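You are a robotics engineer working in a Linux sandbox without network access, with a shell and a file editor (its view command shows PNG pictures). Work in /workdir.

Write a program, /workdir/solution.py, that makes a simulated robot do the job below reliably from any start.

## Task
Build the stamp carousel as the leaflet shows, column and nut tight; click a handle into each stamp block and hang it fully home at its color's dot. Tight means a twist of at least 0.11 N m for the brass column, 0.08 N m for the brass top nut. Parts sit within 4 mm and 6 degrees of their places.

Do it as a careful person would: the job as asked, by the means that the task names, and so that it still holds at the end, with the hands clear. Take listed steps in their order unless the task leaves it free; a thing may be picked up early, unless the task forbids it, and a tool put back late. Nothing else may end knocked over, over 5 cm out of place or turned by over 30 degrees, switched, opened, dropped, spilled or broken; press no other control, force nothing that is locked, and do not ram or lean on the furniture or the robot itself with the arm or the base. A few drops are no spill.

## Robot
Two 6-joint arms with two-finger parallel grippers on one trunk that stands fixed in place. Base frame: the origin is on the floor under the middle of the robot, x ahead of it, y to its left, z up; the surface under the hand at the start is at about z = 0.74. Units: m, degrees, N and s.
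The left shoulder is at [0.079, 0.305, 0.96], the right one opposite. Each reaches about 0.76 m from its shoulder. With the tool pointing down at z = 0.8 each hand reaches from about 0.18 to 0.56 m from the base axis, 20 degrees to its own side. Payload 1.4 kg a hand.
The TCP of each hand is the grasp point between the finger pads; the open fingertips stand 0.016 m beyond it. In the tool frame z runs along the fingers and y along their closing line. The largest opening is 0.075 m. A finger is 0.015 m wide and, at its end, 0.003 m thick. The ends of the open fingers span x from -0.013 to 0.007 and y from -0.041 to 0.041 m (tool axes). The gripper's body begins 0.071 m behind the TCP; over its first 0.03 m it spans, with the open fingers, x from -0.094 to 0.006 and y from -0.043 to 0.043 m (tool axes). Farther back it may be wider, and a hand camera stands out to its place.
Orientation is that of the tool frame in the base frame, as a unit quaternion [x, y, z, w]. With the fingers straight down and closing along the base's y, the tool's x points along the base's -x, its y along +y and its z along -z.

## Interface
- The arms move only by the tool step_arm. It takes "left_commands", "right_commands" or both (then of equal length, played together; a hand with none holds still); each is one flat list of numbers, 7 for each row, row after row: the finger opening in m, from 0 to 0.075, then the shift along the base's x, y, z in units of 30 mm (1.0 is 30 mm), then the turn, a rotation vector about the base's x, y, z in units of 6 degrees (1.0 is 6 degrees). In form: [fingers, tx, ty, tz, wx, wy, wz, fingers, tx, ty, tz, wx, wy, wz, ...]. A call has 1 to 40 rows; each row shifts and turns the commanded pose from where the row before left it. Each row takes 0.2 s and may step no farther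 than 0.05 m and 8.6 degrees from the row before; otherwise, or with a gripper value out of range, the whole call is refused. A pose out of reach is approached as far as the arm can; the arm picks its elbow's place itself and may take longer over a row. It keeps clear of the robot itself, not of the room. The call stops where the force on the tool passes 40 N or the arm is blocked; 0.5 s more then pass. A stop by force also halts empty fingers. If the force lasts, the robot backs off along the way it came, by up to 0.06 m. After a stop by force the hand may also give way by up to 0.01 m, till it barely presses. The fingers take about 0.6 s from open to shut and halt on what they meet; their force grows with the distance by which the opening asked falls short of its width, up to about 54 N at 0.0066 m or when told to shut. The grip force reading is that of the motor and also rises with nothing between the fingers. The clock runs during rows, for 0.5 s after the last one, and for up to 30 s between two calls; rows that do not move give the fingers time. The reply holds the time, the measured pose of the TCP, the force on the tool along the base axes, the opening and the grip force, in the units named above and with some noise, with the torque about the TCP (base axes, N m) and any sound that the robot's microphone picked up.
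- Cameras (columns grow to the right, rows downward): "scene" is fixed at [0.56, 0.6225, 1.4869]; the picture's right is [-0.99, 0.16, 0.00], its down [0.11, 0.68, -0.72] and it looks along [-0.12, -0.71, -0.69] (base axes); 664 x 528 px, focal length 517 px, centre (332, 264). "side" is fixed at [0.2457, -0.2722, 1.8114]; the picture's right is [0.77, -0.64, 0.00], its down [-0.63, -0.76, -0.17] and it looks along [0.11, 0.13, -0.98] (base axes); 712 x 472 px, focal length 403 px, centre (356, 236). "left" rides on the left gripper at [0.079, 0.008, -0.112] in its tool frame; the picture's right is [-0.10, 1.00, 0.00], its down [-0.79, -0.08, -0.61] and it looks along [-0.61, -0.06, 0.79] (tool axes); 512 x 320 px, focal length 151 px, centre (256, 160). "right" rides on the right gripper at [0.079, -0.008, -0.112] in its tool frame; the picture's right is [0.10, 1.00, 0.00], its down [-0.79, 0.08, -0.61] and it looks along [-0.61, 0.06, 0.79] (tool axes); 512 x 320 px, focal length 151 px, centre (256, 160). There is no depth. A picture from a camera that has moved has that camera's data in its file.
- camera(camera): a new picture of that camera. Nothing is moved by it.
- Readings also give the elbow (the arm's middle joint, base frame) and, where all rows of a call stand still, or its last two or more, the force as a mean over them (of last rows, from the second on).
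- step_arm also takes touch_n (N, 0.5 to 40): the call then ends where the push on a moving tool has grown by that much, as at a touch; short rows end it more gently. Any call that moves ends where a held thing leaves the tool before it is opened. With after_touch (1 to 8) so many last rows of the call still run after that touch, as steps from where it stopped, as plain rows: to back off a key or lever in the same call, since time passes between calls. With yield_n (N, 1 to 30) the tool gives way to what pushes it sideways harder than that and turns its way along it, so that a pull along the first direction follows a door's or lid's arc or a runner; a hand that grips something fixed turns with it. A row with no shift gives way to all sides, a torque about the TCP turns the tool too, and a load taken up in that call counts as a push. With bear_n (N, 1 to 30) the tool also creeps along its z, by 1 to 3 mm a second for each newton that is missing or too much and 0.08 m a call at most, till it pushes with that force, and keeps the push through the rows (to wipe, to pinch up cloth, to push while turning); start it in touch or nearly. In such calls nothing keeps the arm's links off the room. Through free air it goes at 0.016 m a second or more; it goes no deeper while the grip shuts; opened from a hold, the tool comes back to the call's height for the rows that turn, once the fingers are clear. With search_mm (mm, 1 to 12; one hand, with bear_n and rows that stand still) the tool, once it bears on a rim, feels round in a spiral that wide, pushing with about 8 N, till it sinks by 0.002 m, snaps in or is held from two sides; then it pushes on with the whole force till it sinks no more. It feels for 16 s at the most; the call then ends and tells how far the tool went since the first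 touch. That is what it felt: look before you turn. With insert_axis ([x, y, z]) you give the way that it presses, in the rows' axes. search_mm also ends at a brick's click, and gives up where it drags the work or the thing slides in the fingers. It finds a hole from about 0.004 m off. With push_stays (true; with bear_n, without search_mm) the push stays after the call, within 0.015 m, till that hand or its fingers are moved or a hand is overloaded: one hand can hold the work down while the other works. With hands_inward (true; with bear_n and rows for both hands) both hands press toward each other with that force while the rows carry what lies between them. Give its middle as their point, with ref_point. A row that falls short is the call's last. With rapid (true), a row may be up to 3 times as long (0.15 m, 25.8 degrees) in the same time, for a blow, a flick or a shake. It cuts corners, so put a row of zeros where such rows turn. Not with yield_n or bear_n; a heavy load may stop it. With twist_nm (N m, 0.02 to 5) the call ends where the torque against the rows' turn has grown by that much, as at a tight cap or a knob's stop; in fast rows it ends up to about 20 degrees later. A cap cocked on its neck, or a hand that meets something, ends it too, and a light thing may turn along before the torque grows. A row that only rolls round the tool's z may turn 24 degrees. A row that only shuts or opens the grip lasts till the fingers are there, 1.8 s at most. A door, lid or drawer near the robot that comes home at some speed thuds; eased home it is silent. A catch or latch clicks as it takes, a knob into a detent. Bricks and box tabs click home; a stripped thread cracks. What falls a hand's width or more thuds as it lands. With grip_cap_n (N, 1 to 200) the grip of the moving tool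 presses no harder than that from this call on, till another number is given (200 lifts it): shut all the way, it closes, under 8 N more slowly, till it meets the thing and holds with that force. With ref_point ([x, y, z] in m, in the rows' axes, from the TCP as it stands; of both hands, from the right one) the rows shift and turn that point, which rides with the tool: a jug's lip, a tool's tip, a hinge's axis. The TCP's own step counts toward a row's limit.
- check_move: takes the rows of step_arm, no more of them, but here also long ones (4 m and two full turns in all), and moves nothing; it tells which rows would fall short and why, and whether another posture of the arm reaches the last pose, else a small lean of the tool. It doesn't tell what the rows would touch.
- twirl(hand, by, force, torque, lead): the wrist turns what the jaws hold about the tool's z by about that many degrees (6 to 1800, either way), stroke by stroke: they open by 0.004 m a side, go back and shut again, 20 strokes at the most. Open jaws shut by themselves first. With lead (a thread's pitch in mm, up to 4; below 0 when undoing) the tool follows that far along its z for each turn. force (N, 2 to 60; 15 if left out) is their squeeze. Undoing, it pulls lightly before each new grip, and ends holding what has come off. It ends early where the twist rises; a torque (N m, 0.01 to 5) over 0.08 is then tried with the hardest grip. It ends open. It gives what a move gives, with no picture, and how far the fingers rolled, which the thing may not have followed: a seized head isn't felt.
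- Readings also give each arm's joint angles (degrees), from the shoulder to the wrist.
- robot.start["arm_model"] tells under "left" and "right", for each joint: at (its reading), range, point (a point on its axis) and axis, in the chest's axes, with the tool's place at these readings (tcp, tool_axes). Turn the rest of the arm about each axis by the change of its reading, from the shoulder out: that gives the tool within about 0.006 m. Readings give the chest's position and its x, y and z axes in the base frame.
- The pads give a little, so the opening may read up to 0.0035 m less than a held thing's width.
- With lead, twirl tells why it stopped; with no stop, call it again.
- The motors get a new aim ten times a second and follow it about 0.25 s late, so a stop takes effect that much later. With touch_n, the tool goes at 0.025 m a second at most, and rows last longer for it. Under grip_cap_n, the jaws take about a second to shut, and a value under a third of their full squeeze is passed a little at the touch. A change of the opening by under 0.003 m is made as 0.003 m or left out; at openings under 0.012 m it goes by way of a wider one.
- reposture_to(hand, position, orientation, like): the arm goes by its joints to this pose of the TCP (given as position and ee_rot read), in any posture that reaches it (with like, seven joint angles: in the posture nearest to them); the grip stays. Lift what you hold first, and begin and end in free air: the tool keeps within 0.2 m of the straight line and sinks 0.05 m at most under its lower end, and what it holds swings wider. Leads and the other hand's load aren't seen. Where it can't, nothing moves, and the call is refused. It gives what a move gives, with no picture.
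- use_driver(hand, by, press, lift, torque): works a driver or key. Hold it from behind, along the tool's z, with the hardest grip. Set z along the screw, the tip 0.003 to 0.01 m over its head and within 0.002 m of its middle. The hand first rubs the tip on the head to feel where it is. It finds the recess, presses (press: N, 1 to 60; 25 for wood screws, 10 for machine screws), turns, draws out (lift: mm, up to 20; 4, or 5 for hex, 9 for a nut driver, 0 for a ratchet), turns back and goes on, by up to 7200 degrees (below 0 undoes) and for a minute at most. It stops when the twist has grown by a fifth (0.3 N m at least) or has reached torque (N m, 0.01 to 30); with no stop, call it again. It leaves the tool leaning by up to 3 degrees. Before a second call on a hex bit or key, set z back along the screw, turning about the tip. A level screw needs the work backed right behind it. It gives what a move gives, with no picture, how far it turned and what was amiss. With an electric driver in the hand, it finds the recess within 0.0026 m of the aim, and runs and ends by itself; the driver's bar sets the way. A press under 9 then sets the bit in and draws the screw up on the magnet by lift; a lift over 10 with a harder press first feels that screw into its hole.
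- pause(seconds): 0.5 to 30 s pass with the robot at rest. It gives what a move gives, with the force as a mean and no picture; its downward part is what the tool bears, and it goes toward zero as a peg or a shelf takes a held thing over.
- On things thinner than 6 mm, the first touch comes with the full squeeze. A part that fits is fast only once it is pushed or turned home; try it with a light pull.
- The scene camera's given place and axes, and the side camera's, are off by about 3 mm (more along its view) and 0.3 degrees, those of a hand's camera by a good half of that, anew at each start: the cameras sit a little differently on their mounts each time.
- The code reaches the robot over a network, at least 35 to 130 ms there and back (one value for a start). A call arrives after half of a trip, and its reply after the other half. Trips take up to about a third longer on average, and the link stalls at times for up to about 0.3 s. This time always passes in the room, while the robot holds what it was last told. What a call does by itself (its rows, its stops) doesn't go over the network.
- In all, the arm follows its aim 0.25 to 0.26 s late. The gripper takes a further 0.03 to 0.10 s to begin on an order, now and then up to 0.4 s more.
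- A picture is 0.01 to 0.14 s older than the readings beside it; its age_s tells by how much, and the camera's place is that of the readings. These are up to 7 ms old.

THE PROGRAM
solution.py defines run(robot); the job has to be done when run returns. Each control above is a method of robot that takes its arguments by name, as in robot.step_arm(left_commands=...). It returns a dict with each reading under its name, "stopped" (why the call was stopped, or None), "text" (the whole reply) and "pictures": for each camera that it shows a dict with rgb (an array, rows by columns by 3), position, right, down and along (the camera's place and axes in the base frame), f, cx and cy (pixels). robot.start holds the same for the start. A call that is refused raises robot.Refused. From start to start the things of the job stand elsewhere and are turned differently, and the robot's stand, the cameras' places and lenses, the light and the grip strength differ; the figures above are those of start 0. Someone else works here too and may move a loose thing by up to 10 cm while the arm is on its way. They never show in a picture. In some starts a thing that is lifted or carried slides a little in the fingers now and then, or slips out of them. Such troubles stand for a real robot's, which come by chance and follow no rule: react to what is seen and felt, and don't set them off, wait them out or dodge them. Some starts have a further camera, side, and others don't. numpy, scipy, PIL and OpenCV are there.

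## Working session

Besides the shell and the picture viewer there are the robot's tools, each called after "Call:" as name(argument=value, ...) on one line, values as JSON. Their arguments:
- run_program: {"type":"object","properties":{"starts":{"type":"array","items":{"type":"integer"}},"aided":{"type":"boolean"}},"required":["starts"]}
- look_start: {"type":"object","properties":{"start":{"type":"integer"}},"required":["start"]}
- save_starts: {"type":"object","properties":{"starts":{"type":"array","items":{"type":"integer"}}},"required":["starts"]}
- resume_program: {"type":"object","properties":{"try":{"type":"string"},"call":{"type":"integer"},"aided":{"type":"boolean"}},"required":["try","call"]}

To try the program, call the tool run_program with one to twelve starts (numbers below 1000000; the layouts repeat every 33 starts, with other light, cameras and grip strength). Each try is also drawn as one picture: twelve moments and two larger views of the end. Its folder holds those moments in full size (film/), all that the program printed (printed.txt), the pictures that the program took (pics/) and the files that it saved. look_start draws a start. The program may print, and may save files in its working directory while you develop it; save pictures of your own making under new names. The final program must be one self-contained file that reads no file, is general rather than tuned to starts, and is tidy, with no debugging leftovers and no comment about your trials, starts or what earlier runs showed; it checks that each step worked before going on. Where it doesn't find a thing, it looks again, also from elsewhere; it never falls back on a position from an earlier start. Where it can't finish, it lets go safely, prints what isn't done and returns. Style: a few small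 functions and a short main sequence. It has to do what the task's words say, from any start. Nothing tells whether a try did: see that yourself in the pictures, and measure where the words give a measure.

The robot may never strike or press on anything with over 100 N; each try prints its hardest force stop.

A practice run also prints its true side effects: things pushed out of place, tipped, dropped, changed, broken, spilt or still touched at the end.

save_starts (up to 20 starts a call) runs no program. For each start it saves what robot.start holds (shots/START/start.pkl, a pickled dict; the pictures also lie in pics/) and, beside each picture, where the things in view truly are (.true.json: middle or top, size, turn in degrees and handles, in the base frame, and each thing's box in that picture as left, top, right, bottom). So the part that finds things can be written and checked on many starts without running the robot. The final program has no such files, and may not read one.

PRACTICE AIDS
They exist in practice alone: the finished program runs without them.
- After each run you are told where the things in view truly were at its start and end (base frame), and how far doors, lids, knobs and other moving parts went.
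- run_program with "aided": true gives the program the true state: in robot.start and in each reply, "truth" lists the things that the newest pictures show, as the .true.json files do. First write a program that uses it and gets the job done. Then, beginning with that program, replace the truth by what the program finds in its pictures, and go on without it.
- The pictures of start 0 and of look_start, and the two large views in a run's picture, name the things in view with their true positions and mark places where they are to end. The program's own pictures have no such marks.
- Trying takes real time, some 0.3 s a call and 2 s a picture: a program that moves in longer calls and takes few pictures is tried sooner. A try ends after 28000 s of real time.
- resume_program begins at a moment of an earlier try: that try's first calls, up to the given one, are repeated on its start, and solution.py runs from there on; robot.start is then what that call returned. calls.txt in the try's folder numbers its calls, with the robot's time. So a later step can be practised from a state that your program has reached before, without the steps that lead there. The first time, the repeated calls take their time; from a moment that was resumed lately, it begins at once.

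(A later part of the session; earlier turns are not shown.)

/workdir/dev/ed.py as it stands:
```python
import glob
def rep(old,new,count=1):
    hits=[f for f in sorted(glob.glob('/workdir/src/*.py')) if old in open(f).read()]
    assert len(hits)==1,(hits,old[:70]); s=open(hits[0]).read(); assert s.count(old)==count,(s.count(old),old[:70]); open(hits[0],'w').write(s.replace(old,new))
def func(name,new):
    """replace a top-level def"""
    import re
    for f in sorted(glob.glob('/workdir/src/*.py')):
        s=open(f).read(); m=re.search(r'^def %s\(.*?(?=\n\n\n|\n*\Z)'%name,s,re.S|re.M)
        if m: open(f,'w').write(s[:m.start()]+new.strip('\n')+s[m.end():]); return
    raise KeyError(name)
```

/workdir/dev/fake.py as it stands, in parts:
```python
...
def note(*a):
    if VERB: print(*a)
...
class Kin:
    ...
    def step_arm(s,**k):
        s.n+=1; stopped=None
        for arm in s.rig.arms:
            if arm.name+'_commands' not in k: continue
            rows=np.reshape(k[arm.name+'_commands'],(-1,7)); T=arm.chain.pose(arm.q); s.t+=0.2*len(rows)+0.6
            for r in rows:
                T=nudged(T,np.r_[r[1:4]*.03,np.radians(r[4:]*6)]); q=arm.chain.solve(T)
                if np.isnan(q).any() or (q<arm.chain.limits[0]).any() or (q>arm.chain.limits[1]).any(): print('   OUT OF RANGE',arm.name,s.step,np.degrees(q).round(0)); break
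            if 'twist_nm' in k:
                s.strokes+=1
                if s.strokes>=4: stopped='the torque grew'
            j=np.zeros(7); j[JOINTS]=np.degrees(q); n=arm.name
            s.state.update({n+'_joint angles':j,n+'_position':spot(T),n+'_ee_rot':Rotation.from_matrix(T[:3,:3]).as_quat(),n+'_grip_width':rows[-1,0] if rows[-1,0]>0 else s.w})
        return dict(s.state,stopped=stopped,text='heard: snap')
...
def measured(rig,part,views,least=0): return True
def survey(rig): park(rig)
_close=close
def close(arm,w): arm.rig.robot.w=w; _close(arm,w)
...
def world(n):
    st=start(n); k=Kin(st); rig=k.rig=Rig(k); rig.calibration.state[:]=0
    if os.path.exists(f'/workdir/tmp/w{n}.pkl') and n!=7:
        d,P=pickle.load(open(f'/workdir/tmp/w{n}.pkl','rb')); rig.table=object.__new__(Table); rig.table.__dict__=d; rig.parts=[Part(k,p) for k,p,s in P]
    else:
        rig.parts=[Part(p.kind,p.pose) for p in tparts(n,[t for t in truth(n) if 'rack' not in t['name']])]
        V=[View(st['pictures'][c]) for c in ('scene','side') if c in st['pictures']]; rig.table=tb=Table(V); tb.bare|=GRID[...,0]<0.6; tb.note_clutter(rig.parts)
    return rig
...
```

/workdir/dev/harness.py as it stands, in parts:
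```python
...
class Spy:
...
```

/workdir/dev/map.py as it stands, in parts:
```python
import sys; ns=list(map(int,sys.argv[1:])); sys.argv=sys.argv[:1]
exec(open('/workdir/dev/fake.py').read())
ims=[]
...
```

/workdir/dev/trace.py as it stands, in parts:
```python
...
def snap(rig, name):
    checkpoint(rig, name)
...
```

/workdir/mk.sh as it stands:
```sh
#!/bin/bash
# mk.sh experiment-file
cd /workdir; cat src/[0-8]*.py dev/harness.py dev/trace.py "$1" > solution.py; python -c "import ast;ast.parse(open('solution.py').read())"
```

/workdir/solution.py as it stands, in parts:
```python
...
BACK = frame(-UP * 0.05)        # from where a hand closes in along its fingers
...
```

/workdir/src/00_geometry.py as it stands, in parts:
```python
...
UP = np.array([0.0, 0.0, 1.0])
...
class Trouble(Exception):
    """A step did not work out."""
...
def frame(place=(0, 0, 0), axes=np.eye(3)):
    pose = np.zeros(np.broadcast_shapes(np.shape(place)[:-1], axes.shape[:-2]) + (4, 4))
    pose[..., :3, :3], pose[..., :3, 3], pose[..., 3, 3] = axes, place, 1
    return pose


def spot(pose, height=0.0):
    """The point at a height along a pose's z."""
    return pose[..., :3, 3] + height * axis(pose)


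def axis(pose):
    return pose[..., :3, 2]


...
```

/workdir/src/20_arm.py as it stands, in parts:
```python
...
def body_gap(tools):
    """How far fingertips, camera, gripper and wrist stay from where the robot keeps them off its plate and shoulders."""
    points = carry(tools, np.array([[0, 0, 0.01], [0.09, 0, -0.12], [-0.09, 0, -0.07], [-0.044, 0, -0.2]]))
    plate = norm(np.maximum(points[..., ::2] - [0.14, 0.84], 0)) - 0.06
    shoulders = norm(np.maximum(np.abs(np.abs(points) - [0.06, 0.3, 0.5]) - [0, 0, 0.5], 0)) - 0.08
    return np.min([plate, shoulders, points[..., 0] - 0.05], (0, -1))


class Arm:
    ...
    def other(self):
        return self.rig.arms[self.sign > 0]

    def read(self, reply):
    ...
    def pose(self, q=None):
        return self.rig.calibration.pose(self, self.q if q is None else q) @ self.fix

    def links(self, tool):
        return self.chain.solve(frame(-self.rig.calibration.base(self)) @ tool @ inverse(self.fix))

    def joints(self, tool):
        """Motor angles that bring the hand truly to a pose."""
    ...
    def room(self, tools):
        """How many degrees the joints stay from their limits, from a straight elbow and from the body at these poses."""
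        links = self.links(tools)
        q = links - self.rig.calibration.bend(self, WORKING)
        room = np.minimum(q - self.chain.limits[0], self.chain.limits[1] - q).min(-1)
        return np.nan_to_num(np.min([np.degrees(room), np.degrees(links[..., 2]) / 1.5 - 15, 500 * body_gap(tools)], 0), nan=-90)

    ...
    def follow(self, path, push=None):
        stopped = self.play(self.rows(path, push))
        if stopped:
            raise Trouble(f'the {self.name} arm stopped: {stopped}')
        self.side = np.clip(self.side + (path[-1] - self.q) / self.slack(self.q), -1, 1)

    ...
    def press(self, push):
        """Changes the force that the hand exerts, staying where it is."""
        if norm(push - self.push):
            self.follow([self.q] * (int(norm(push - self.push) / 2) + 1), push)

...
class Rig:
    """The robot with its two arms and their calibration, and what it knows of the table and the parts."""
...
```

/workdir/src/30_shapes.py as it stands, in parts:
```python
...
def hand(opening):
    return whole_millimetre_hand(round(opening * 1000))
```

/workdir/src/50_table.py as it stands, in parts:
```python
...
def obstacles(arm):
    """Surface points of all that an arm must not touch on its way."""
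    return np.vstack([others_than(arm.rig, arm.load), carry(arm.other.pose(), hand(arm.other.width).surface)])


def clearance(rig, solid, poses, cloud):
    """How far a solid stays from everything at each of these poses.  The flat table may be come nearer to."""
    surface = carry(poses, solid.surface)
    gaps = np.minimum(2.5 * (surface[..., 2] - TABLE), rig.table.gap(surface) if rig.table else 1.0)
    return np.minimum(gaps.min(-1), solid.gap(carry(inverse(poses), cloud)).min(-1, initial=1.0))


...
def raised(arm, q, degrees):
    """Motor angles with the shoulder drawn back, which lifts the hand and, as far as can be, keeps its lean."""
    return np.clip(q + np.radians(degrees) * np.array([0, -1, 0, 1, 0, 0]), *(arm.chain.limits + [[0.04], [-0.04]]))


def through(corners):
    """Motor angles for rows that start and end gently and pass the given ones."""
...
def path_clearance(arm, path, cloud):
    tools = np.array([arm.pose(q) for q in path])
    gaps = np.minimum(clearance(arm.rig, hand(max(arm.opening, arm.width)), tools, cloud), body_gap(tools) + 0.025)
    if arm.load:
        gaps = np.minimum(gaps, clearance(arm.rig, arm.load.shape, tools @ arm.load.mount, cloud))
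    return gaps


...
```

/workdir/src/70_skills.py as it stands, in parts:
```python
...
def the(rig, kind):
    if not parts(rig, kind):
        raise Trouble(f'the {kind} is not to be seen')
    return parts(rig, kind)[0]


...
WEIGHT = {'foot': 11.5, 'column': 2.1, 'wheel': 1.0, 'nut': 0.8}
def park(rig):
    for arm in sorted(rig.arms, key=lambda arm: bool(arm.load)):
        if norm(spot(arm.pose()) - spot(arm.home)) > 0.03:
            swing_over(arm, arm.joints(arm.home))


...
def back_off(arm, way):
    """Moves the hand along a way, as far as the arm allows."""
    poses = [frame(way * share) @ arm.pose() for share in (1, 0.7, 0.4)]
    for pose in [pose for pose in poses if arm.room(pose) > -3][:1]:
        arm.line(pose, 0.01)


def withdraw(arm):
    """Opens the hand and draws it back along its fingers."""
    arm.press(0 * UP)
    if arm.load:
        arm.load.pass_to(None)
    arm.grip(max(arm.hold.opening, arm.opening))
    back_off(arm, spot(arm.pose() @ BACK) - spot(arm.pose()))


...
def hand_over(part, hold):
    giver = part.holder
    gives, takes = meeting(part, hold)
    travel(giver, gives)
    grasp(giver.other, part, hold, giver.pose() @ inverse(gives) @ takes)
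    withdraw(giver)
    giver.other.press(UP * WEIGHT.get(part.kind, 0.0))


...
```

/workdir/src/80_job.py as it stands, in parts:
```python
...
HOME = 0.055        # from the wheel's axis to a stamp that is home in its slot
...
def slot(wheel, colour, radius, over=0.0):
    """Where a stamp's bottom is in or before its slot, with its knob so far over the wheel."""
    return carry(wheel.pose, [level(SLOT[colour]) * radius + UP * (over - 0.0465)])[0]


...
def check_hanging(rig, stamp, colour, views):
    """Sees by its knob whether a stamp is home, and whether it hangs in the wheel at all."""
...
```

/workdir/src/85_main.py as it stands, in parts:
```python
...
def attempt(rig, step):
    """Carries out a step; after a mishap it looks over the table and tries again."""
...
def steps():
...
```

```bash
cd /workdir; cat > dev/e16.py <<'EOF'
def experiment(robot):
    rig=Rig(Spy(robot))
    for i,(name,step) in enumerate(steps()):
        note('=====',name,'call',rig.robot.n,'t',rig.robot.last['time_s'])
        attempt(rig,step); snap(rig,str(i))
    park(rig); note('END call',rig.robot.n,'t',rig.robot.last['time_s'])
EOF
python - <<'EOF'
import re
s=open('/workdir/dev/fake.py').read()
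s=s.replace("""            if 'twist_nm' in k:
                s.strokes+=1
                if s.strokes>=4: stopped='the torque grew'
""","""            if 'twist_nm' in k: s.strokes+=1
            s.state[arm.name+'_ft_torque']=[0,0,0.4*(s.strokes>=8)]
""")
s=s.replace("def survey(rig): park(rig)","def survey(rig): park(rig)\ndef check_hanging(rig,stamp,colour,views): stamp.pose=frame(slot(the(rig,'wheel'),colour,HOME)); stamp.built=stamp.sure=True")
open('/workdir/dev/fake.py','w').write(s)
EOF
cat dev/lib.py; ls tmp/w*.pkl | tr '\n' ' '; timeout 280 python dev/fake.py 0 & timeout 280 python dev/fake.py 10; wait
```

```text
import os,sys,time,glob; os.environ['OMP_NUM_THREADS']='1'; os.environ['OPENBLAS_NUM_THREADS']='1'
sys.path.insert(0,'/workdir/dev')
from common import *
import common
for f in sorted(glob.glob('/workdir/src/[0-8]*.py'))+['/workdir/dev/harness.py']: exec(compile(open(f).read(),f,'exec'))
cv2.setNumThreads(1)
np.set_printoptions(precision=3,suppress=True,linewidth=190)
SURVEYED=(2,4,7,10,12,15,19,21,23,27,29,31)
def views(name):
    """calibrated survey views"""
    out=[]
    for d in pickle.load(open(f'/workdir/tmp/{name}.pkl','rb')):
        v=View(dict(rgb=d['rgb'],position=d['eye'],right=d['axes'][:,0],down=d['axes'][:,1],along=d['axes'][:,2],f=d['f'],cx=d['centre'][0]+.5,cy=d['centre'][1]+.5))
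        v.rgb,v.hand,v.call=d['rgb'],d['hand'],d['call']
        if 'tool' in d:
            v.tool=frame(*d['tool']); v.width=d['width']
            for pc in hand(v.width).pieces: v.cover(v.clear,carry(v.tool,pc))
            v.clear=cv2.erode(v.clear,np.ones((3,3)))
        out.append(v)
    return out
def readlog(run):
    f=open(f'/workdir/runs/{run}/log.pkl','rb')
    while True:
        try: yield pickle.load(f)
        except EOFError: return
def inview(v,c,m=15):
    u=v.project(np.array(c,float)); return np.all(np.abs(u-v.centre)<v.centre-m) and (np.array(c)-v.eye)@v.axes[:,2]>0.02
def tparts(n,T=None):
    out=[]
    for t in truth(n) if T is None else T:
        k=[k for k in SHAPES if 'stamp' not in k and k in t['name'].replace('stamp block','block')][0]; S=SHAPES[k]; c=np.array(t['centre']); ti=np.radians(t['tilt'])
        a=UP*np.cos(ti)+level(t['yaw'])*np.sin(ti)*(-1 if k=='handle' else 1)
        R=swing(UP,a) if t['tilt']>2 else turn(UP*np.radians(t['yaw']))
        out.append(Part(k,frame(c-a*S.height/2,R))); out[-1].t=t
    return out
def crop(v,part,half=None,n=200,poses=None,rgb=None):
    """zoomed picture round a part with its outline"""
    c=spot(part.pose,part.shape.height/2); half=half or 0.65*max(part.shape.height,2*part.shape.radius)+0.008
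    u=v.project(c); h=half*v.f/((c-v.eye)@v.axes[:,2]); s=n/2/h
    M=np.array([[s,0,n/2-s*u[0]],[0,s,n/2-s*u[1]]]); im=cv2.warpAffine(gam(v.rgb if rgb is None else rgb),M,(n,n),flags=cv2.INTER_CUBIC)
    for pose,col in poses or [(part.pose,(0,255,0))]:
        P=carry(pose,part.shape.edges(carry(inverse(pose),v.eye[None])[0])[0])
        for x in v.project(P)@M[:,:2].T+M[:,2]:
            if 0<=x[0]<n-.5 and 0<=x[1]<n-.5: im[int(round(x[1])),int(round(x[0]))]=col
    return im
def label(im,t): cv2.putText(im,t,(2,11),0,0.38,(255,255,0)); return im
def replay(run,cp,upto,off=0):
    """rig from a checkpoint, with the readings of a later call; returns rig and that call's log entries"""
    d,n,last=pickle.loads(zlib.decompress(open(f'/workdir/runs/{cp}','rb').read()))
    class R:
        Refused=Exception
        def camera(s,camera): return s.next
    r=R(); r.start=last; r.n=n; r.last=last; r.truth=None
    rig,_=unflatten(d,{},r); out={}
    for i,(nm,k,x) in enumerate(readlog(run)):
        j=i+off
        if j<=n: continue
        if j>upto: break
        if nm=='camera':
            r.next=x; r.truth=x.get('truth'); v=rig.scene() if k['camera']=='scene' else getattr(rig,k['camera']).look(); v.rgb=x['pictures'][k['camera']]['rgb']; out[j]=v
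        else:
            r.last=x
            for a in rig.arms: a.read(x)
    return rig,out
tmp/w10.pkl tmp/w12.pkl tmp/w15.pkl tmp/w19.pkl tmp/w2.pkl tmp/w21.pkl tmp/w23.pkl tmp/w27.pkl tmp/w29.pkl tmp/w31.pkl tmp/w4.pkl tmp/w7.pkl 0 r [ 0.41 -0.11] t647 cpu47 foo:R4 col:LR14 whe:R2 nut:R3 han:RL3 **click a handle into the orange block: the right hand finds no free way** **hang the orange stamp: the orange stamp is not to be seen** red:L4 **click a handle into the red block: the right hand finds no free way** **hang the red stamp: the red stamp is not to be seen** han:L3 **click a handle into the purple block: the right hand finds no free way** **hang the purple stamp: the purple stamp is not to be seen** han:L3 **click a handle into the blue block: the right hand finds no free way** **hang the blue stamp: the blue stamp is not to be seen** han:R1 greS:R3 han:L3 yelS:L4 **check the stamps: the red stamp is not to be seen**
10 l [0.45 0.15] t1014 cpu55 foo:L4 col:RL3 whe:R2 whe:L2 nut:R3 nut:L4 han:L1 oraS:L4 han:L1 redS:L3 han:L1 purS:L3 han:RL2 bluS:L3 han:RL3 yel:L2 han:LR3 yelS:L4
```

```bash
cd /workdir; cat > dev/f1.py <<'EOF'
src=open('/workdir/dev/fake.py').read().split("for n in map(int,sys.argv")[0]
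exec(src)
_so=swing_over
def swing_over(arm,goal):
    try: _so(arm,goal)
    except Trouble:
        print('FAIL',arm.name,np.degrees(arm.q).round(0),np.degrees(goal).round(0),spot(arm.pose()),axis(arm.pose()),'other',spot(arm.other.pose()),axis(arm.other.pose()))
        cloud=obstacles(arm)
        for a,b in ((0,0),(6,0),(13,0),(22,0),(13,13)):
            path=through([arm.q, raised(arm, arm.q, a), raised(arm, goal, b), goal]); tools=np.array([arm.pose(q) for q in path])
            print(a,b,(1000*clearance(arm.rig, hand(max(arm.opening, arm.width)), tools, cloud)).round(0),(1000*body_gap(tools)).round(0))
        sys.exit()
rig=world(int(sys.argv[1])); OUT=[]
for name,step in steps():
    rig.robot.step=name; step(rig)
EOF
timeout 280 python dev/f1.py 0
```

```text
FAIL right [ 47.  56.  84. -29. 105. -39.] [-14. -13. 123.  70.  90. -14.] [0.551 0.12  0.848] [ 0.803  0.484 -0.347] other [0.582 0.174 0.859] [ 0.355 -0.58  -0.733]
0 0 [16.  5. -8.  1. 12. 21. 38. 40. 40. 40. 40. 40. 40. 40. 40. 40. 40.] [213. 227. 245. 265. 263. 251. 235. 217. 197. 178. 158. 124.  92.  63.  45.  35.  31.]
6 0 [19.  7.  5. 15. 16. 30. 40. 40. 40. 40. 40. 40. 40. 40. 40. 40. 40.] [210. 218. 233. 258. 271. 262. 248. 230. 210. 189. 166. 130.  96.  66.  46.  35.  31.]
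13 0 [19.  7. -0. 14. 40. 32. 40. 40. 40. 40. 40. 40. 40. 40. 40. 40. 40. 40.] [210. 217. 230. 248. 270. 274. 266. 253. 236. 216. 195. 163. 128.  95.  65.  46.  35.  31.]
22 0 [19.  7. -0. 14. 35. 40. 40. 40. 40. 40. 40. 40. 40. 40. 40. 40. 40. 40. 40. 40.] [210. 217. 230. 247. 266. 280. 282. 277. 268. 253. 236. 216. 184. 151. 120.  90.  63.  45.  35.  31.]
13 13 [19.  7. -1. 15. 40. 38. 40. 40. 40. 40. 40. 40. 40. 40. 40. 40. 40. 40. 40. 40. 40. 40.] [210. 218. 230. 248. 272. 275. 270. 259. 245. 229. 201. 166. 133. 101.  73.  51.  37.  27.  29.  29.  30.  31.]
```

```bash
cd /workdir; cat > /tmp/p.py <<'EOF'
import sys; sys.path.insert(0,'/workdir/dev')
from ed import *
func('swing_over','''def swing_over(arm, goal):
    """Moves the motors to a goal along the first of ever wider ways that is free."""
    cloud, best = obstacles(arm), (-1.0, None)
    wanted = np.clip(0.8 * path_clearance(arm, [arm.q, goal], cloud).min(), 0.001, 0.025)
    backs = [arm.pose() @ frame(-UP * far) for far in (0.06, 0.12)]
    starts = [arm.q] + [arm.joints(back) for back in backs if arm.room(back) > 0]
    for start, (first, second) in product(starts, sorted(product((0, 6, 13, 22, 32), repeat=2), key=sum)):
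        path = through([arm.q, start, raised(arm, start, first), raised(arm, goal, second), goal])
        gaps = path_clearance(arm, (path[1:] + path[:-1]) / 2, cloud)
        apart = np.minimum(np.abs(path - arm.q).max(1), np.abs(path - goal).max(1))[1:]
        spare = (gaps - np.interp(np.degrees(apart), [2, 9], [wanted, 0.028])).min()
        best = max(best, (spare, path), key=lambda entry: entry[0])
        if spare > 0:
            break
    if best[0] < -0.02:
        raise Trouble(f'the {arm.name} hand finds no free way')
    arm.follow(best[1])
''')
EOF
python /tmp/p.py; timeout 280 python dev/fake.py 0 &  timeout 280 python dev/fake.py 2; wait
```

```text
0 r [ 0.41 -0.11] t647 cpu46 foo:R4 col:LR14 whe:R2 nut:R3 han:RL3 **click a handle into the orange block: the right hand finds no free way** **hang the orange stamp: the orange stamp is not to be seen** red:L4 **click a handle into the red block: the right hand finds no free way** **hang the red stamp: the red stamp is not to be seen** han:L3 **click a handle into the purple block: the right hand finds no free way** **hang the purple stamp: the purple stamp is not to be seen** han:L3 **click a handle into the blue block: the right hand finds no free way** **hang the blue stamp: the blue stamp is not to be seen** han:R1 greS:R3 han:L3 yelS:L4 **check the stamps: the red stamp is not to be seen**
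2 l [0.41 0.14] t1123 cpu59 blu:L2 foo:L4 col:L5 col:RL3 whe:R3 nut:R4 nut:L3 han:RL3 oraS:L3 red:L5 han:R1 redS:L3 han:RL3 purS:L3 han:RL4 bluS:L3 gre:L3 han:R1 greS:L3 yel:R6 han:RL5 yelS:L3
```

```bash
cd /workdir; cat > dev/f1.py <<'EOF'
src=open('/workdir/dev/fake.py').read().split("for n in map(int,sys.argv")[0]
exec(src)
_so=swing_over
def swing_over(arm,goal):
    try: _so(arm,goal)
    except Trouble:
        print('FAIL',arm.name,np.degrees(arm.q).round(0),np.degrees(goal).round(0),spot(arm.pose()),axis(arm.pose()),'other',spot(arm.other.pose()),axis(arm.other.pose()))
        cloud=obstacles(arm)
        for far in (0,.06,.12):
          back=arm.pose() @ frame(-UP * far); print(far,arm.room(back),spot(back),np.degrees(arm.links(back)))
          st=arm.joints(back)
          for a,b in ((0,0),(13,0)):
            path=through([arm.q, st,raised(arm, st, a), raised(arm, goal, b), goal]); tools=np.array([arm.pose(q) for q in path])
            print(a,b,(1000*clearance(arm.rig, hand(max(arm.opening, arm.width)), tools, cloud)).round(0),(1000*body_gap(tools)).round(0))
        sys.exit()
rig=world(int(sys.argv[1])); OUT=[]
for name,step in steps():
    rig.robot.step=name; step(rig)
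EOF
timeout 280 python dev/f1.py 0
```

```text
FAIL right [ 47.  56.  84. -29. 105. -39.] [-14. -13. 123.  70.  90. -14.] [0.551 0.12  0.848] [ 0.803  0.484 -0.347] other [0.582 0.174 0.859] [ 0.355 -0.58  -0.733]
0 41.07393354868362 [0.551 0.12  0.848] [ 46.626  55.541  84.111 -28.614 104.546 -39.237]
0 0 [16.  5. -8.  1. 12. 21. 38. 40. 40. 40. 40. 40. 40. 40. 40. 40. 40.] [213. 227. 245. 265. 263. 251. 235. 217. 197. 178. 158. 124.  92.  63.  45.  35.  31.]
13 0 [19.  7. -0. 14. 40. 32. 40. 40. 40. 40. 40. 40. 40. 40. 40. 40. 40. 40.] [210. 217. 230. 248. 270. 274. 266. 253. 236. 216. 195. 163. 128.  95.  65.  46.  35.  31.]
0.06 53.28275017368564 [0.503 0.091 0.868] [ 48.515  43.359 102.585 -34.717 106.308 -38.53 ]
0 0 [ 18.  12.   4.  -4. -11.  -2. -14.   9.  21.  24.  33.  40.  40.  40.  40.  40.  40.  40.  40.  40.] [204. 198. 190. 180. 184. 208. 227. 222. 213. 200. 186. 170. 156. 139. 109.  81.  57.  42.  34.  31.]
13 0 [18. 12.  5. -4. -4. 16. 33. 37. 17. 29. 40. 40. 40. 40. 40. 40. 40. 40. 40. 40. 40. 40.] [204. 198. 191. 180. 179. 195. 213. 229. 231. 227. 219. 208. 194. 179. 161. 133. 105.  78.  55.  41.  34.  31.]
0.12 49.9795094215275 [0.455 0.062 0.889] [ 50.906  31.768 117.752 -38.02  108.535 -37.617]
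0 0 [18. 11.  5. -2. -5. -5. -1. -3.  3. 14. 14. 11. 14. 31. 40. 40. 40. 40. 40. 40. 40. 40. 40.] [204. 198. 191. 180. 170. 160. 151. 168. 184. 184. 181. 174. 165. 154. 144. 135. 116.  92.  69.  49.  38.  33.  31.]
13 0 [18. 11.  5. -2. -5. -5. -1. 11. 25. 40. 35. 40. 40. 30. 38. 40. 40. 40. 40. 40. 40. 40. 40. 40. 40.] [204. 198. 191. 181. 171. 161. 151. 162. 179. 183. 188. 189. 186. 180. 172. 162. 151. 133. 109.  87.  66.  48.  38.  33.  31.]
```

```bash
cd /workdir; cat > /tmp/p.py <<'EOF'
import sys; sys.path.insert(0,'/workdir/dev')
from ed import *
rep('''    giver.other.press(UP * WEIGHT.get(part.kind, 0.0))
''','''    part.holder.press(UP * WEIGHT.get(part.kind, 0.0))
    back_off(part.holder, -0.05 * axis(part.holder.pose()))
''')
rep('''    back_off(arm, spot(arm.pose() @ BACK) - spot(arm.pose()))''','''    back_off(arm, -0.05 * axis(arm.pose()))''')
EOF
python /tmp/p.py; timeout 280 python dev/fake.py 0 &  timeout 280 python dev/fake.py 4; wait
```

```text
0 r [ 0.41 -0.11] t1000 cpu67 foo:R4 col:LR14 whe:R2 nut:R3 han:RL3 oraS:L3 red:L3 han:R1 redS:R3 han:RL5 purS:L6 han:RL7 bluS:R5 han:R1 greS:R3 yel:L2 han:R1 yelS:R3
4 l [0.4  0.15] t1150 cpu73 gre:L2 blu:L2 foo:L4 col:RL4 whe:R3 nut:R3 nut:L3 han:RL2 oraS:L3 han:RL2 redS:L3 han:RL3 purS:L3 blu:L1 han:R1 bluS:L3 gre:L1 han:RL14 greS:L3 yel:L3 han:R2 han:RL2 yelS:L3
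```

```bash
cd /workdir; ./mk.sh dev/e16.py
```

```text
(no output)
```

Call:
run_program(starts=[0,1,2,4,5,10], aided=true)

```text
start 0: the program ran to its end; ended at 1118 s after 619 calls; force stops 0; side effects: none; picture: runs/029_start0/film.png
truly, at the start (base frame, m): carousel foot middle [0.411, -0.119, 0.755], turned 92.0 degrees; slotted wheel middle [0.576, -0.345, 0.751], turned -180.0 degrees; red stamp block middle [0.566, 0.105, 0.75], turned -48.0 degrees; orange stamp block middle [0.419, 0.223, 0.75], turned -15.0 degrees; yellow stamp block middle [0.485, 0.044, 0.75], turned -45.0 degrees; green stamp block middle [0.326, 0.028, 0.75], turned -67.0 degrees; blue stamp block middle [0.478, 0.119, 0.75], turned -121.0 degrees; purple stamp block middle [0.573, 0.261, 0.75], turned -67.0 degrees; brass column middle [0.581, -0.061, 0.754], turned -106.0 degrees; brass top nut middle [0.39, -0.495, 0.752], turned 110.0 degrees; stamp handle middle [0.279, -0.242, 0.752], turned 129.0 degrees; stamp handle middle [0.354, -0.36, 0.774], turned -90.0 degrees; stamp handle middle [0.265, -0.362, 0.752], turned -156.0 degrees; stamp handle middle [0.366, -0.22, 0.752], turned 129.0 degrees; stamp handle middle [0.41, -0.36, 0.774], turned -90.0 degrees; stamp handle middle [0.41, -0.415, 0.774], turned -90.0 degrees
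truly, at the end (base frame, m): carousel foot middle [0.404, -0.106, 0.755], turned 91.0 degrees; slotted wheel middle [0.405, -0.106, 0.857], turned -132.0 degrees; red stamp block middle [0.365, -0.071, 0.808], turned 164.0 degrees; orange stamp block middle [0.416, -0.054, 0.808], turned -74.0 degrees; yellow stamp block middle [0.485, 0.044, 0.75], turned -45.0 degrees; green stamp block middle [0.326, 0.028, 0.75], turned -67.0 degrees; blue stamp block middle [0.478, 0.119, 0.75], turned -121.0 degrees; purple stamp block middle [0.573, 0.261, 0.75], turned -67.0 degrees; brass column middle [0.404, -0.106, 0.819], turned 31.0 degrees; brass top nut middle [0.404, -0.106, 0.88], turned -123.0 degrees; stamp handle middle [0.416, -0.053, 0.839], turned 140.0 degrees; stamp handle middle [0.354, -0.36, 0.774], turned -90.0 degrees; stamp handle middle [0.309, -0.32, 0.751], turned -168.0 degrees; stamp handle middle [0.336, -0.588, 0.752], turned 32.0 degrees; stamp handle middle [0.41, -0.36, 0.774], turned -90.0 degrees; stamp handle middle [0.365, -0.069, 0.839], turned -34.0 degrees
trouble: the right arm stopped: stopped in row 9 (right hand): the held thing left the tool; the commanded pose is now the measured one
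trouble: the right arm stopped: stopped in row 7 (right hand): the held thing left the tool; the commanded pose is now the measured one
trouble: the handle is not where it should be
trouble: the handle is not where it should be
trouble: the handle is not where it should be
trouble: the purple block is not where it should be
Traceback (most recent call last):
  File "solution.py", line 1957, in run
    try: experiment(robot)
         ~~~~~~~~~~^^^^^^^
  File "solution.py", line 1963, in experiment
    attempt(rig,step); snap(rig,str(i))
    ~~~~~~~^^^^^^^^^^
  File "solution.py", line 1847, in attempt
    raise Trouble('it did not work in four tries')
<run_path>.Trouble: it did not work in four tries

start 1: the program ran to its end; ended at 929 s after 631 calls; force stops 0; side effects: wj carousel knob is still touched; picture: runs/029_start1/film.png
truly, at the start (base frame, m): carousel foot middle [0.451, -0.095, 0.755], turned -150.0 degrees; slotted wheel middle [0.581, -0.45, 0.751], turned -176.0 degrees; red stamp block middle [0.574, -0.021, 0.75], turned 74.0 degrees; orange stamp block middle [0.465, 0.253, 0.75], turned 177.0 degrees; yellow stamp block middle [0.535, 0.051, 0.75], turned -46.0 degrees; green stamp block middle [0.391, 0.056, 0.75], turned -93.0 degrees; blue stamp block middle [0.457, 0.119, 0.75], turned -98.0 degrees; purple stamp block middle [0.631, 0.157, 0.75], turned -13.0 degrees; brass column middle [0.494, -0.258, 0.754], turned 135.0 degrees; brass top nut middle [0.335, -0.21, 0.752], turned 12.0 degrees; stamp handle middle [0.348, -0.264, 0.752], turned -9.0 degrees; stamp handle middle [0.279, -0.322, 0.752], turned -9.0 degrees; stamp handle middle [0.407, -0.51, 0.752], turned 54.0 degrees; stamp handle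 middle [0.395, -0.255, 0.751], turned 86.0 degrees; stamp handle middle [0.398, -0.36, 0.774], turned -90.0 degrees; stamp handle middle [0.453, -0.357, 0.752], turned 157.0 degrees
truly, at the end (base frame, m): carousel foot middle [0.404, -0.106, 0.755], turned -171.0 degrees; slotted wheel middle [0.404, -0.106, 0.856], turned -134.0 degrees; red stamp block middle [0.574, -0.021, 0.75], turned 74.0 degrees; orange stamp block middle [0.465, 0.253, 0.75], turned 177.0 degrees; yellow stamp block middle [0.535, 0.051, 0.75], turned -46.0 degrees; green stamp block middle [0.391, 0.056, 0.75], turned -93.0 degrees; blue stamp block middle [0.457, 0.119, 0.75], turned -98.0 degrees; purple stamp block middle [0.631, 0.157, 0.75], turned -13.0 degrees; brass column middle [0.404, -0.106, 0.819], turned 148.0 degrees; brass top nut middle [0.405, -0.112, 0.889], turned -173.0 degrees; stamp handle middle [0.348, -0.264, 0.752], turned -9.0 degrees; stamp handle middle [0.279, -0.322, 0.752], turned -9.0 degrees; stamp handle middle [0.407, -0.51, 0.752], turned 54.0 degrees; stamp handle middle [0.395, -0.255, 0.751], turned 86.0 degrees; stamp handle middle [0.398, -0.36, 0.774], turned -90.0 degrees; stamp handle middle [0.453, -0.357, 0.752], turned 157.0 degrees
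trouble: the nut does not go in
trouble: the nut does not go in
trouble: the nut does not go in
trouble: the nut does not go in
Traceback (most recent call last):
  File "solution.py", line 1957, in run
    try: experiment(robot)
         ~~~~~~~~~~^^^^^^^
  File "solution.py", line 1963, in experiment
    attempt(rig,step); snap(rig,str(i))
    ~~~~~~~^^^^^^^^^^
  File "solution.py", line 1847, in attempt
    raise Trouble('it did not work in four tries')
<run_path>.Trouble: it did not work in four tries

start 2: the program ran to its end; ended at 1650 s after 921 calls; force stops 0; side effects: none; picture: runs/029_start2/film.png
truly, at the start (base frame, m): carousel foot middle [0.357, 0.062, 0.755], turned -9.0 degrees; slotted wheel middle [0.636, -0.382, 0.751], turned 163.0 degrees; red stamp block middle [0.689, 0.219, 0.75], turned 23.0 degrees; orange stamp block middle [0.445, 0.345, 0.75], turned 27.0 degrees; yellow stamp block middle [0.652, -0.035, 0.75], turned -171.0 degrees; green stamp block middle [0.582, 0.221, 0.75], turned -100.0 degrees; blue stamp block middle [0.483, 0.192, 0.75], turned 42.0 degrees; purple stamp block middle [0.498, 0.273, 0.75], turned 12.0 degrees; brass column middle [0.617, 0.082, 0.754], turned 48.0 degrees; brass top nut middle [0.563, -0.17, 0.752], turned -144.0 degrees; stamp handle middle [0.518, 0.035, 0.752], turned 75.0 degrees; stamp handle middle [0.341, -0.219, 0.752], turned 177.0 degrees; stamp handle middle [0.392, -0.265, 0.774], turned -90.0 degrees; stamp handle middle [0.561, -0.044, 0.752], turned 121.0 degrees; stamp handle middle [0.448, -0.21, 0.774], turned -90.0 degrees; stamp handle middle [0.465, -0.348, 0.752], turned 94.0 degrees
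truly, at the end (base frame, m): carousel foot middle [0.406, 0.141, 0.755], turned -5.0 degrees; slotted wheel middle [0.405, 0.141, 0.856], turned -82.0 degrees; red stamp block middle [0.349, 0.133, 0.809], turned 34.0 degrees; orange stamp block middle [0.371, 0.184, 0.809], turned -30.0 degrees; yellow stamp block middle [0.652, -0.035, 0.75], turned -171.0 degrees; green stamp block middle [0.459, 0.147, 0.809], turned 33.0 degrees; blue stamp block middle [0.438, 0.097, 0.809], turned 81.0 degrees; purple stamp block middle [0.384, 0.091, 0.809], turned -48.0 degrees; brass column middle [0.406, 0.141, 0.819], turned 35.0 degrees; brass top nut middle [0.406, 0.141, 0.88], turned -163.0 degrees; stamp handle middle [0.384, 0.091, 0.841], turned -162.0 degrees; stamp handle middle [0.4, -0.412, 0.752], turned -105.0 degrees; stamp handle middle [0.459, 0.147, 0.841], turned 18.0 degrees; stamp handle middle [0.438, 0.097, 0.841], turned -91.0 degrees; stamp handle middle [0.349, 0.133, 0.841], turned 0.0 degrees; stamp handle middle [0.371, 0.184, 0.841], turned -147.0 degrees
trouble: the foot is not where it should be
trouble: the handle is not where it should be
trouble: the handle is not where it should be
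trouble: the yellow block is not where it should be
trouble: the yellow block is not where it should be
trouble: the yellow block is not where it should be
trouble: the yellow block is not where it should be
Traceback (most recent call last):
  File "solution.py", line 1957, in run
    try: experiment(robot)
         ~~~~~~~~~~^^^^^^^
  File "solution.py", line 1963, in experiment
    attempt(rig,step); snap(rig,str(i))
    ~~~~~~~^^^^^^^^^^
  File "solution.py", line 1847, in attempt
    raise Trouble('it did not work in four tries')
<run_path>.Trouble: it did not work in four tries

start 4: the program ran to its end; ended at 1065 s after 711 calls; force stops 0; side effects: wj carousel knob is still touched; picture: runs/029_start4/film.png
truly, at the start (base frame, m): carousel foot middle [0.362, -0.016, 0.755], turned -92.0 degrees; slotted wheel middle [0.619, -0.354, 0.751], turned 78.0 degrees; red stamp block middle [0.521, 0.199, 0.75], turned -159.0 degrees; orange stamp block middle [0.401, 0.33, 0.75], turned -80.0 degrees; yellow stamp block middle [0.496, 0.066, 0.75], turned 21.0 degrees; green stamp block middle [0.358, 0.1, 0.75], turned -141.0 degrees; blue stamp block middle [0.313, 0.195, 0.75], turned 167.0 degrees; purple stamp block middle [0.474, 0.324, 0.75], turned 25.0 degrees; brass column middle [0.51, -0.034, 0.754], turned -65.0 degrees; brass top nut middle [0.484, -0.504, 0.752], turned 24.0 degrees; stamp handle middle [0.289, -0.138, 0.752], turned 96.0 degrees; stamp handle middle [0.298, -0.256, 0.755], turned 173.0 degrees; stamp handle middle [0.395, -0.411, 0.752], turned -86.0 degrees; stamp handle middle [0.403, -0.115, 0.752], turned -175.0 degrees; stamp handle middle [0.398, -0.26, 0.774], turned -90.0 degrees;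 stamp handle middle [0.409, -0.351, 0.751], turned -46.0 degrees
truly, at the end (base frame, m): carousel foot middle [0.396, 0.147, 0.755], turned -72.0 degrees; slotted wheel middle [0.396, 0.147, 0.856], turned 151.0 degrees; red stamp block middle [0.521, 0.199, 0.75], turned -159.0 degrees; orange stamp block middle [0.401, 0.33, 0.75], turned -80.0 degrees; yellow stamp block middle [0.496, 0.066, 0.75], turned 21.0 degrees; green stamp block middle [0.404, 0.455, 0.75], turned -78.0 degrees; blue stamp block middle [0.315, 0.474, 0.75], turned -131.0 degrees; purple stamp block middle [0.474, 0.324, 0.75], turned 25.0 degrees; brass column middle [0.396, 0.147, 0.819], turned -91.0 degrees; brass top nut middle [0.394, 0.146, 0.889], turned 161.0 degrees; stamp handle middle [0.289, -0.138, 0.752], turned 96.0 degrees; stamp handle middle [0.298, -0.256, 0.755], turned 173.0 degrees; stamp handle middle [0.395, -0.411, 0.752], turned -86.0 degrees; stamp handle middle [0.403, -0.115, 0.752], turned -175.0 degrees; stamp handle middle [0.398, -0.26, 0.774], turned -90.0 degrees; stamp handle middle [0.409, -0.351, 0.751], turned -46.0 degrees
trouble: the nut does not go in
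trouble: the nut does not go in
trouble: the nut does not go in
trouble: the nut does not go in
Traceback (most recent call last):
  File "solution.py", line 1957, in run
    try: experiment(robot)
         ~~~~~~~~~~^^^^^^^
  File "solution.py", line 1963, in experiment
    attempt(rig,step); snap(rig,str(i))
    ~~~~~~~^^^^^^^^^^
  File "solution.py", line 1847, in attempt
    raise Trouble('it did not work in four tries')
<run_path>.Trouble: it did not work in four tries

start 5: the program ran to its end; ended at 1810 s after 1158 calls; force stops 0; side effects: wj handle is still touched; picture: runs/029_start5/film.png
truly, at the start (base frame, m): carousel foot middle [0.562, -0.007, 0.755], turned -88.0 degrees; slotted wheel middle [0.598, -0.322, 0.751], turned -114.0 degrees; red stamp block middle [0.623, 0.165, 0.75], turned 104.0 degrees; orange stamp block middle [0.51, 0.362, 0.75], turned 61.0 degrees; yellow stamp block middle [0.511, 0.097, 0.75], turned -15.0 degrees; green stamp block middle [0.401, 0.096, 0.75], turned -166.0 degrees; blue stamp block middle [0.537, 0.171, 0.75], turned 108.0 degrees; purple stamp block middle [0.517, 0.274, 0.75], turned -130.0 degrees; brass column middle [0.584, -0.155, 0.754], turned 178.0 degrees; brass top nut middle [0.51, -0.489, 0.752], turned 125.0 degrees; stamp handle middle [0.416, -0.056, 0.752], turned -11.0 degrees; stamp handle middle [0.328, -0.249, 0.752], turned 22.0 degrees; stamp handle middle [0.397, -0.394, 0.752], turned 165.0 degrees; stamp handle middle [0.448, -0.205, 0.774], turned -90.0 degrees; stamp handle middle [0.448, -0.26, 0.774], turned -90.0 degrees; stamp handle middle [0.464, -0.4, 0.752], turned -95.0 degrees
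truly, at the end (base frame, m): carousel foot middle [0.4, 0.156, 0.755], turned -85.0 degrees; slotted wheel middle [0.4, 0.156, 0.856], turned -52.0 degrees; red stamp block middle [0.356, 0.123, 0.809], turned 74.0 degrees; orange stamp block middle [0.349, 0.176, 0.809], turned 21.0 degrees; yellow stamp block middle [0.511, 0.097, 0.75], turned -15.0 degrees; green stamp block middle [0.368, 0.462, 0.75], turned -104.0 degrees; blue stamp block middle [0.45, 0.135, 0.809], turned 124.0 degrees; purple stamp block middle [0.407, 0.102, 0.809], turned 158.0 degrees; brass column middle [0.4, 0.156, 0.819], turned 173.0 degrees; brass top nut middle [0.4, 0.156, 0.88], turned 124.0 degrees; stamp handle middle [0.349, 0.176, 0.841], turned -86.0 degrees; stamp handle middle [0.45, 0.135, 0.841], turned -94.0 degrees; stamp handle middle [0.396, -0.431, 0.796], turned -89.0 degrees; stamp handle middle [0.356, 0.123, 0.841], turned -72.0 degrees; stamp handle middle [0.448, -0.26, 0.774], turned -90.0 degrees; stamp handle middle [0.407, 0.102, 0.841], turned 166.0 degrees
trouble: the nut does not go in
trouble: the nut does not go in
trouble: the handle is not where it should be
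trouble: the handle is not where it should be
trouble: the handle is not where it should be
trouble: the right arm stopped: stopped in row 1 (right hand): the held thing left the tool; the commanded pose is now the measured one
trouble: the handle is not where it should be
trouble: the handle is not where it should be
trouble: the handle is not where it should be
trouble: the handle is not where it should be
Traceback (most recent call last):
  File "solution.py", line 1957, in run
    try: experiment(robot)
         ~~~~~~~~~~^^^^^^^
  File "solution.py", line 1963, in experiment
    attempt(rig,step); snap(rig,str(i))
    ~~~~~~~^^^^^^^^^^
  File "solution.py", line 1847, in attempt
    raise Trouble('it did not work in four tries')
<run_path>.Trouble: it did not work in four tries

start 10: the program ran to its end; ended at 578 s after 308 calls; force stops 0; side effects: wj carousel wheel is still touched; picture: runs/029_start10/film.png
truly, at the start (base frame, m): carousel foot middle [0.505, 0.276, 0.755], turned 171.0 degrees; slotted wheel middle [0.581, -0.11, 0.751], turned 125.0 degrees; red stamp block middle [0.463, 0.428, 0.75], turned 179.0 degrees; orange stamp block middle [0.286, 0.518, 0.75], turned -116.0 degrees; yellow stamp block middle [0.555, 0.395, 0.75], turned -135.0 degrees; green stamp block middle [0.346, 0.216, 0.75], turned -166.0 degrees; blue stamp block middle [0.318, 0.359, 0.75], turned -123.0 degrees; purple stamp block middle [0.43, 0.619, 0.75], turned 76.0 degrees; brass column middle [0.426, -0.047, 0.754], turned 43.0 degrees; brass top nut middle [0.36, -0.26, 0.752], turned 52.0 degrees; stamp handle middle [0.246, 0.08, 0.774], turned -84.0 degrees; stamp handle middle [0.251, 0.026, 0.774], turned -84.0 degrees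; stamp handle middle [0.312, -0.127, 0.752], turned 27.0 degrees; stamp handle middle [0.393, 0.054, 0.752], turned 120.0 degrees; stamp handle middle [0.307, 0.031, 0.774], turned -84.0 degrees; stamp handle middle [0.41, -0.164, 0.752], turned -71.0 degrees
truly, at the end (base frame, m): carousel foot middle [0.456, 0.144, 0.755], turned 161.0 degrees; slotted wheel middle [0.569, -0.116, 0.775], turned 125.0 degrees; red stamp block middle [0.463, 0.428, 0.75], turned 179.0 degrees; orange stamp block middle [0.286, 0.518, 0.75], turned -116.0 degrees; yellow stamp block middle [0.555, 0.395, 0.75], turned -135.0 degrees; green stamp block middle [0.346, 0.216, 0.75], turned -166.0 degrees; blue stamp block middle [0.318, 0.359, 0.75], turned -123.0 degrees; purple stamp block middle [0.43, 0.619, 0.75], turned 76.0 degrees; brass column middle [0.456, 0.144, 0.819], turned 93.0 degrees; brass top nut middle [0.36, -0.26, 0.752], turned 52.0 degrees; stamp handle middle [0.246, 0.08, 0.774], turned -84.0 degrees; stamp handle middle [0.251, 0.026, 0.774], turned -84.0 degrees; stamp handle middle [0.312, -0.127, 0.752], turned 27.0 degrees; stamp handle middle [0.393, 0.054, 0.752], turned 120.0 degrees; stamp handle middle [0.307, 0.031, 0.774], turned -84.0 degrees; stamp handle middle [0.41, -0.164, 0.752], turned -71.0 degrees
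trouble: the column is not where it should be
trouble: something is in the way of the right hand
trouble: something is in the way of the right hand
trouble: something is in the way of the right hand
trouble: the right hand has no room to work with the wheel
Traceback (most recent call last):
  File "solution.py", line 1957, in run
    try: experiment(robot)
         ~~~~~~~~~~^^^^^^^
  File "solution.py", line 1963, in experiment
    attempt(rig,step); snap(rig,str(i))
    ~~~~~~~^^^^^^^^^^
  File "solution.py", line 1847, in attempt
    raise Trouble('it did not work in four tries')
<run_path>.Trouble: it did not work in four tries
```

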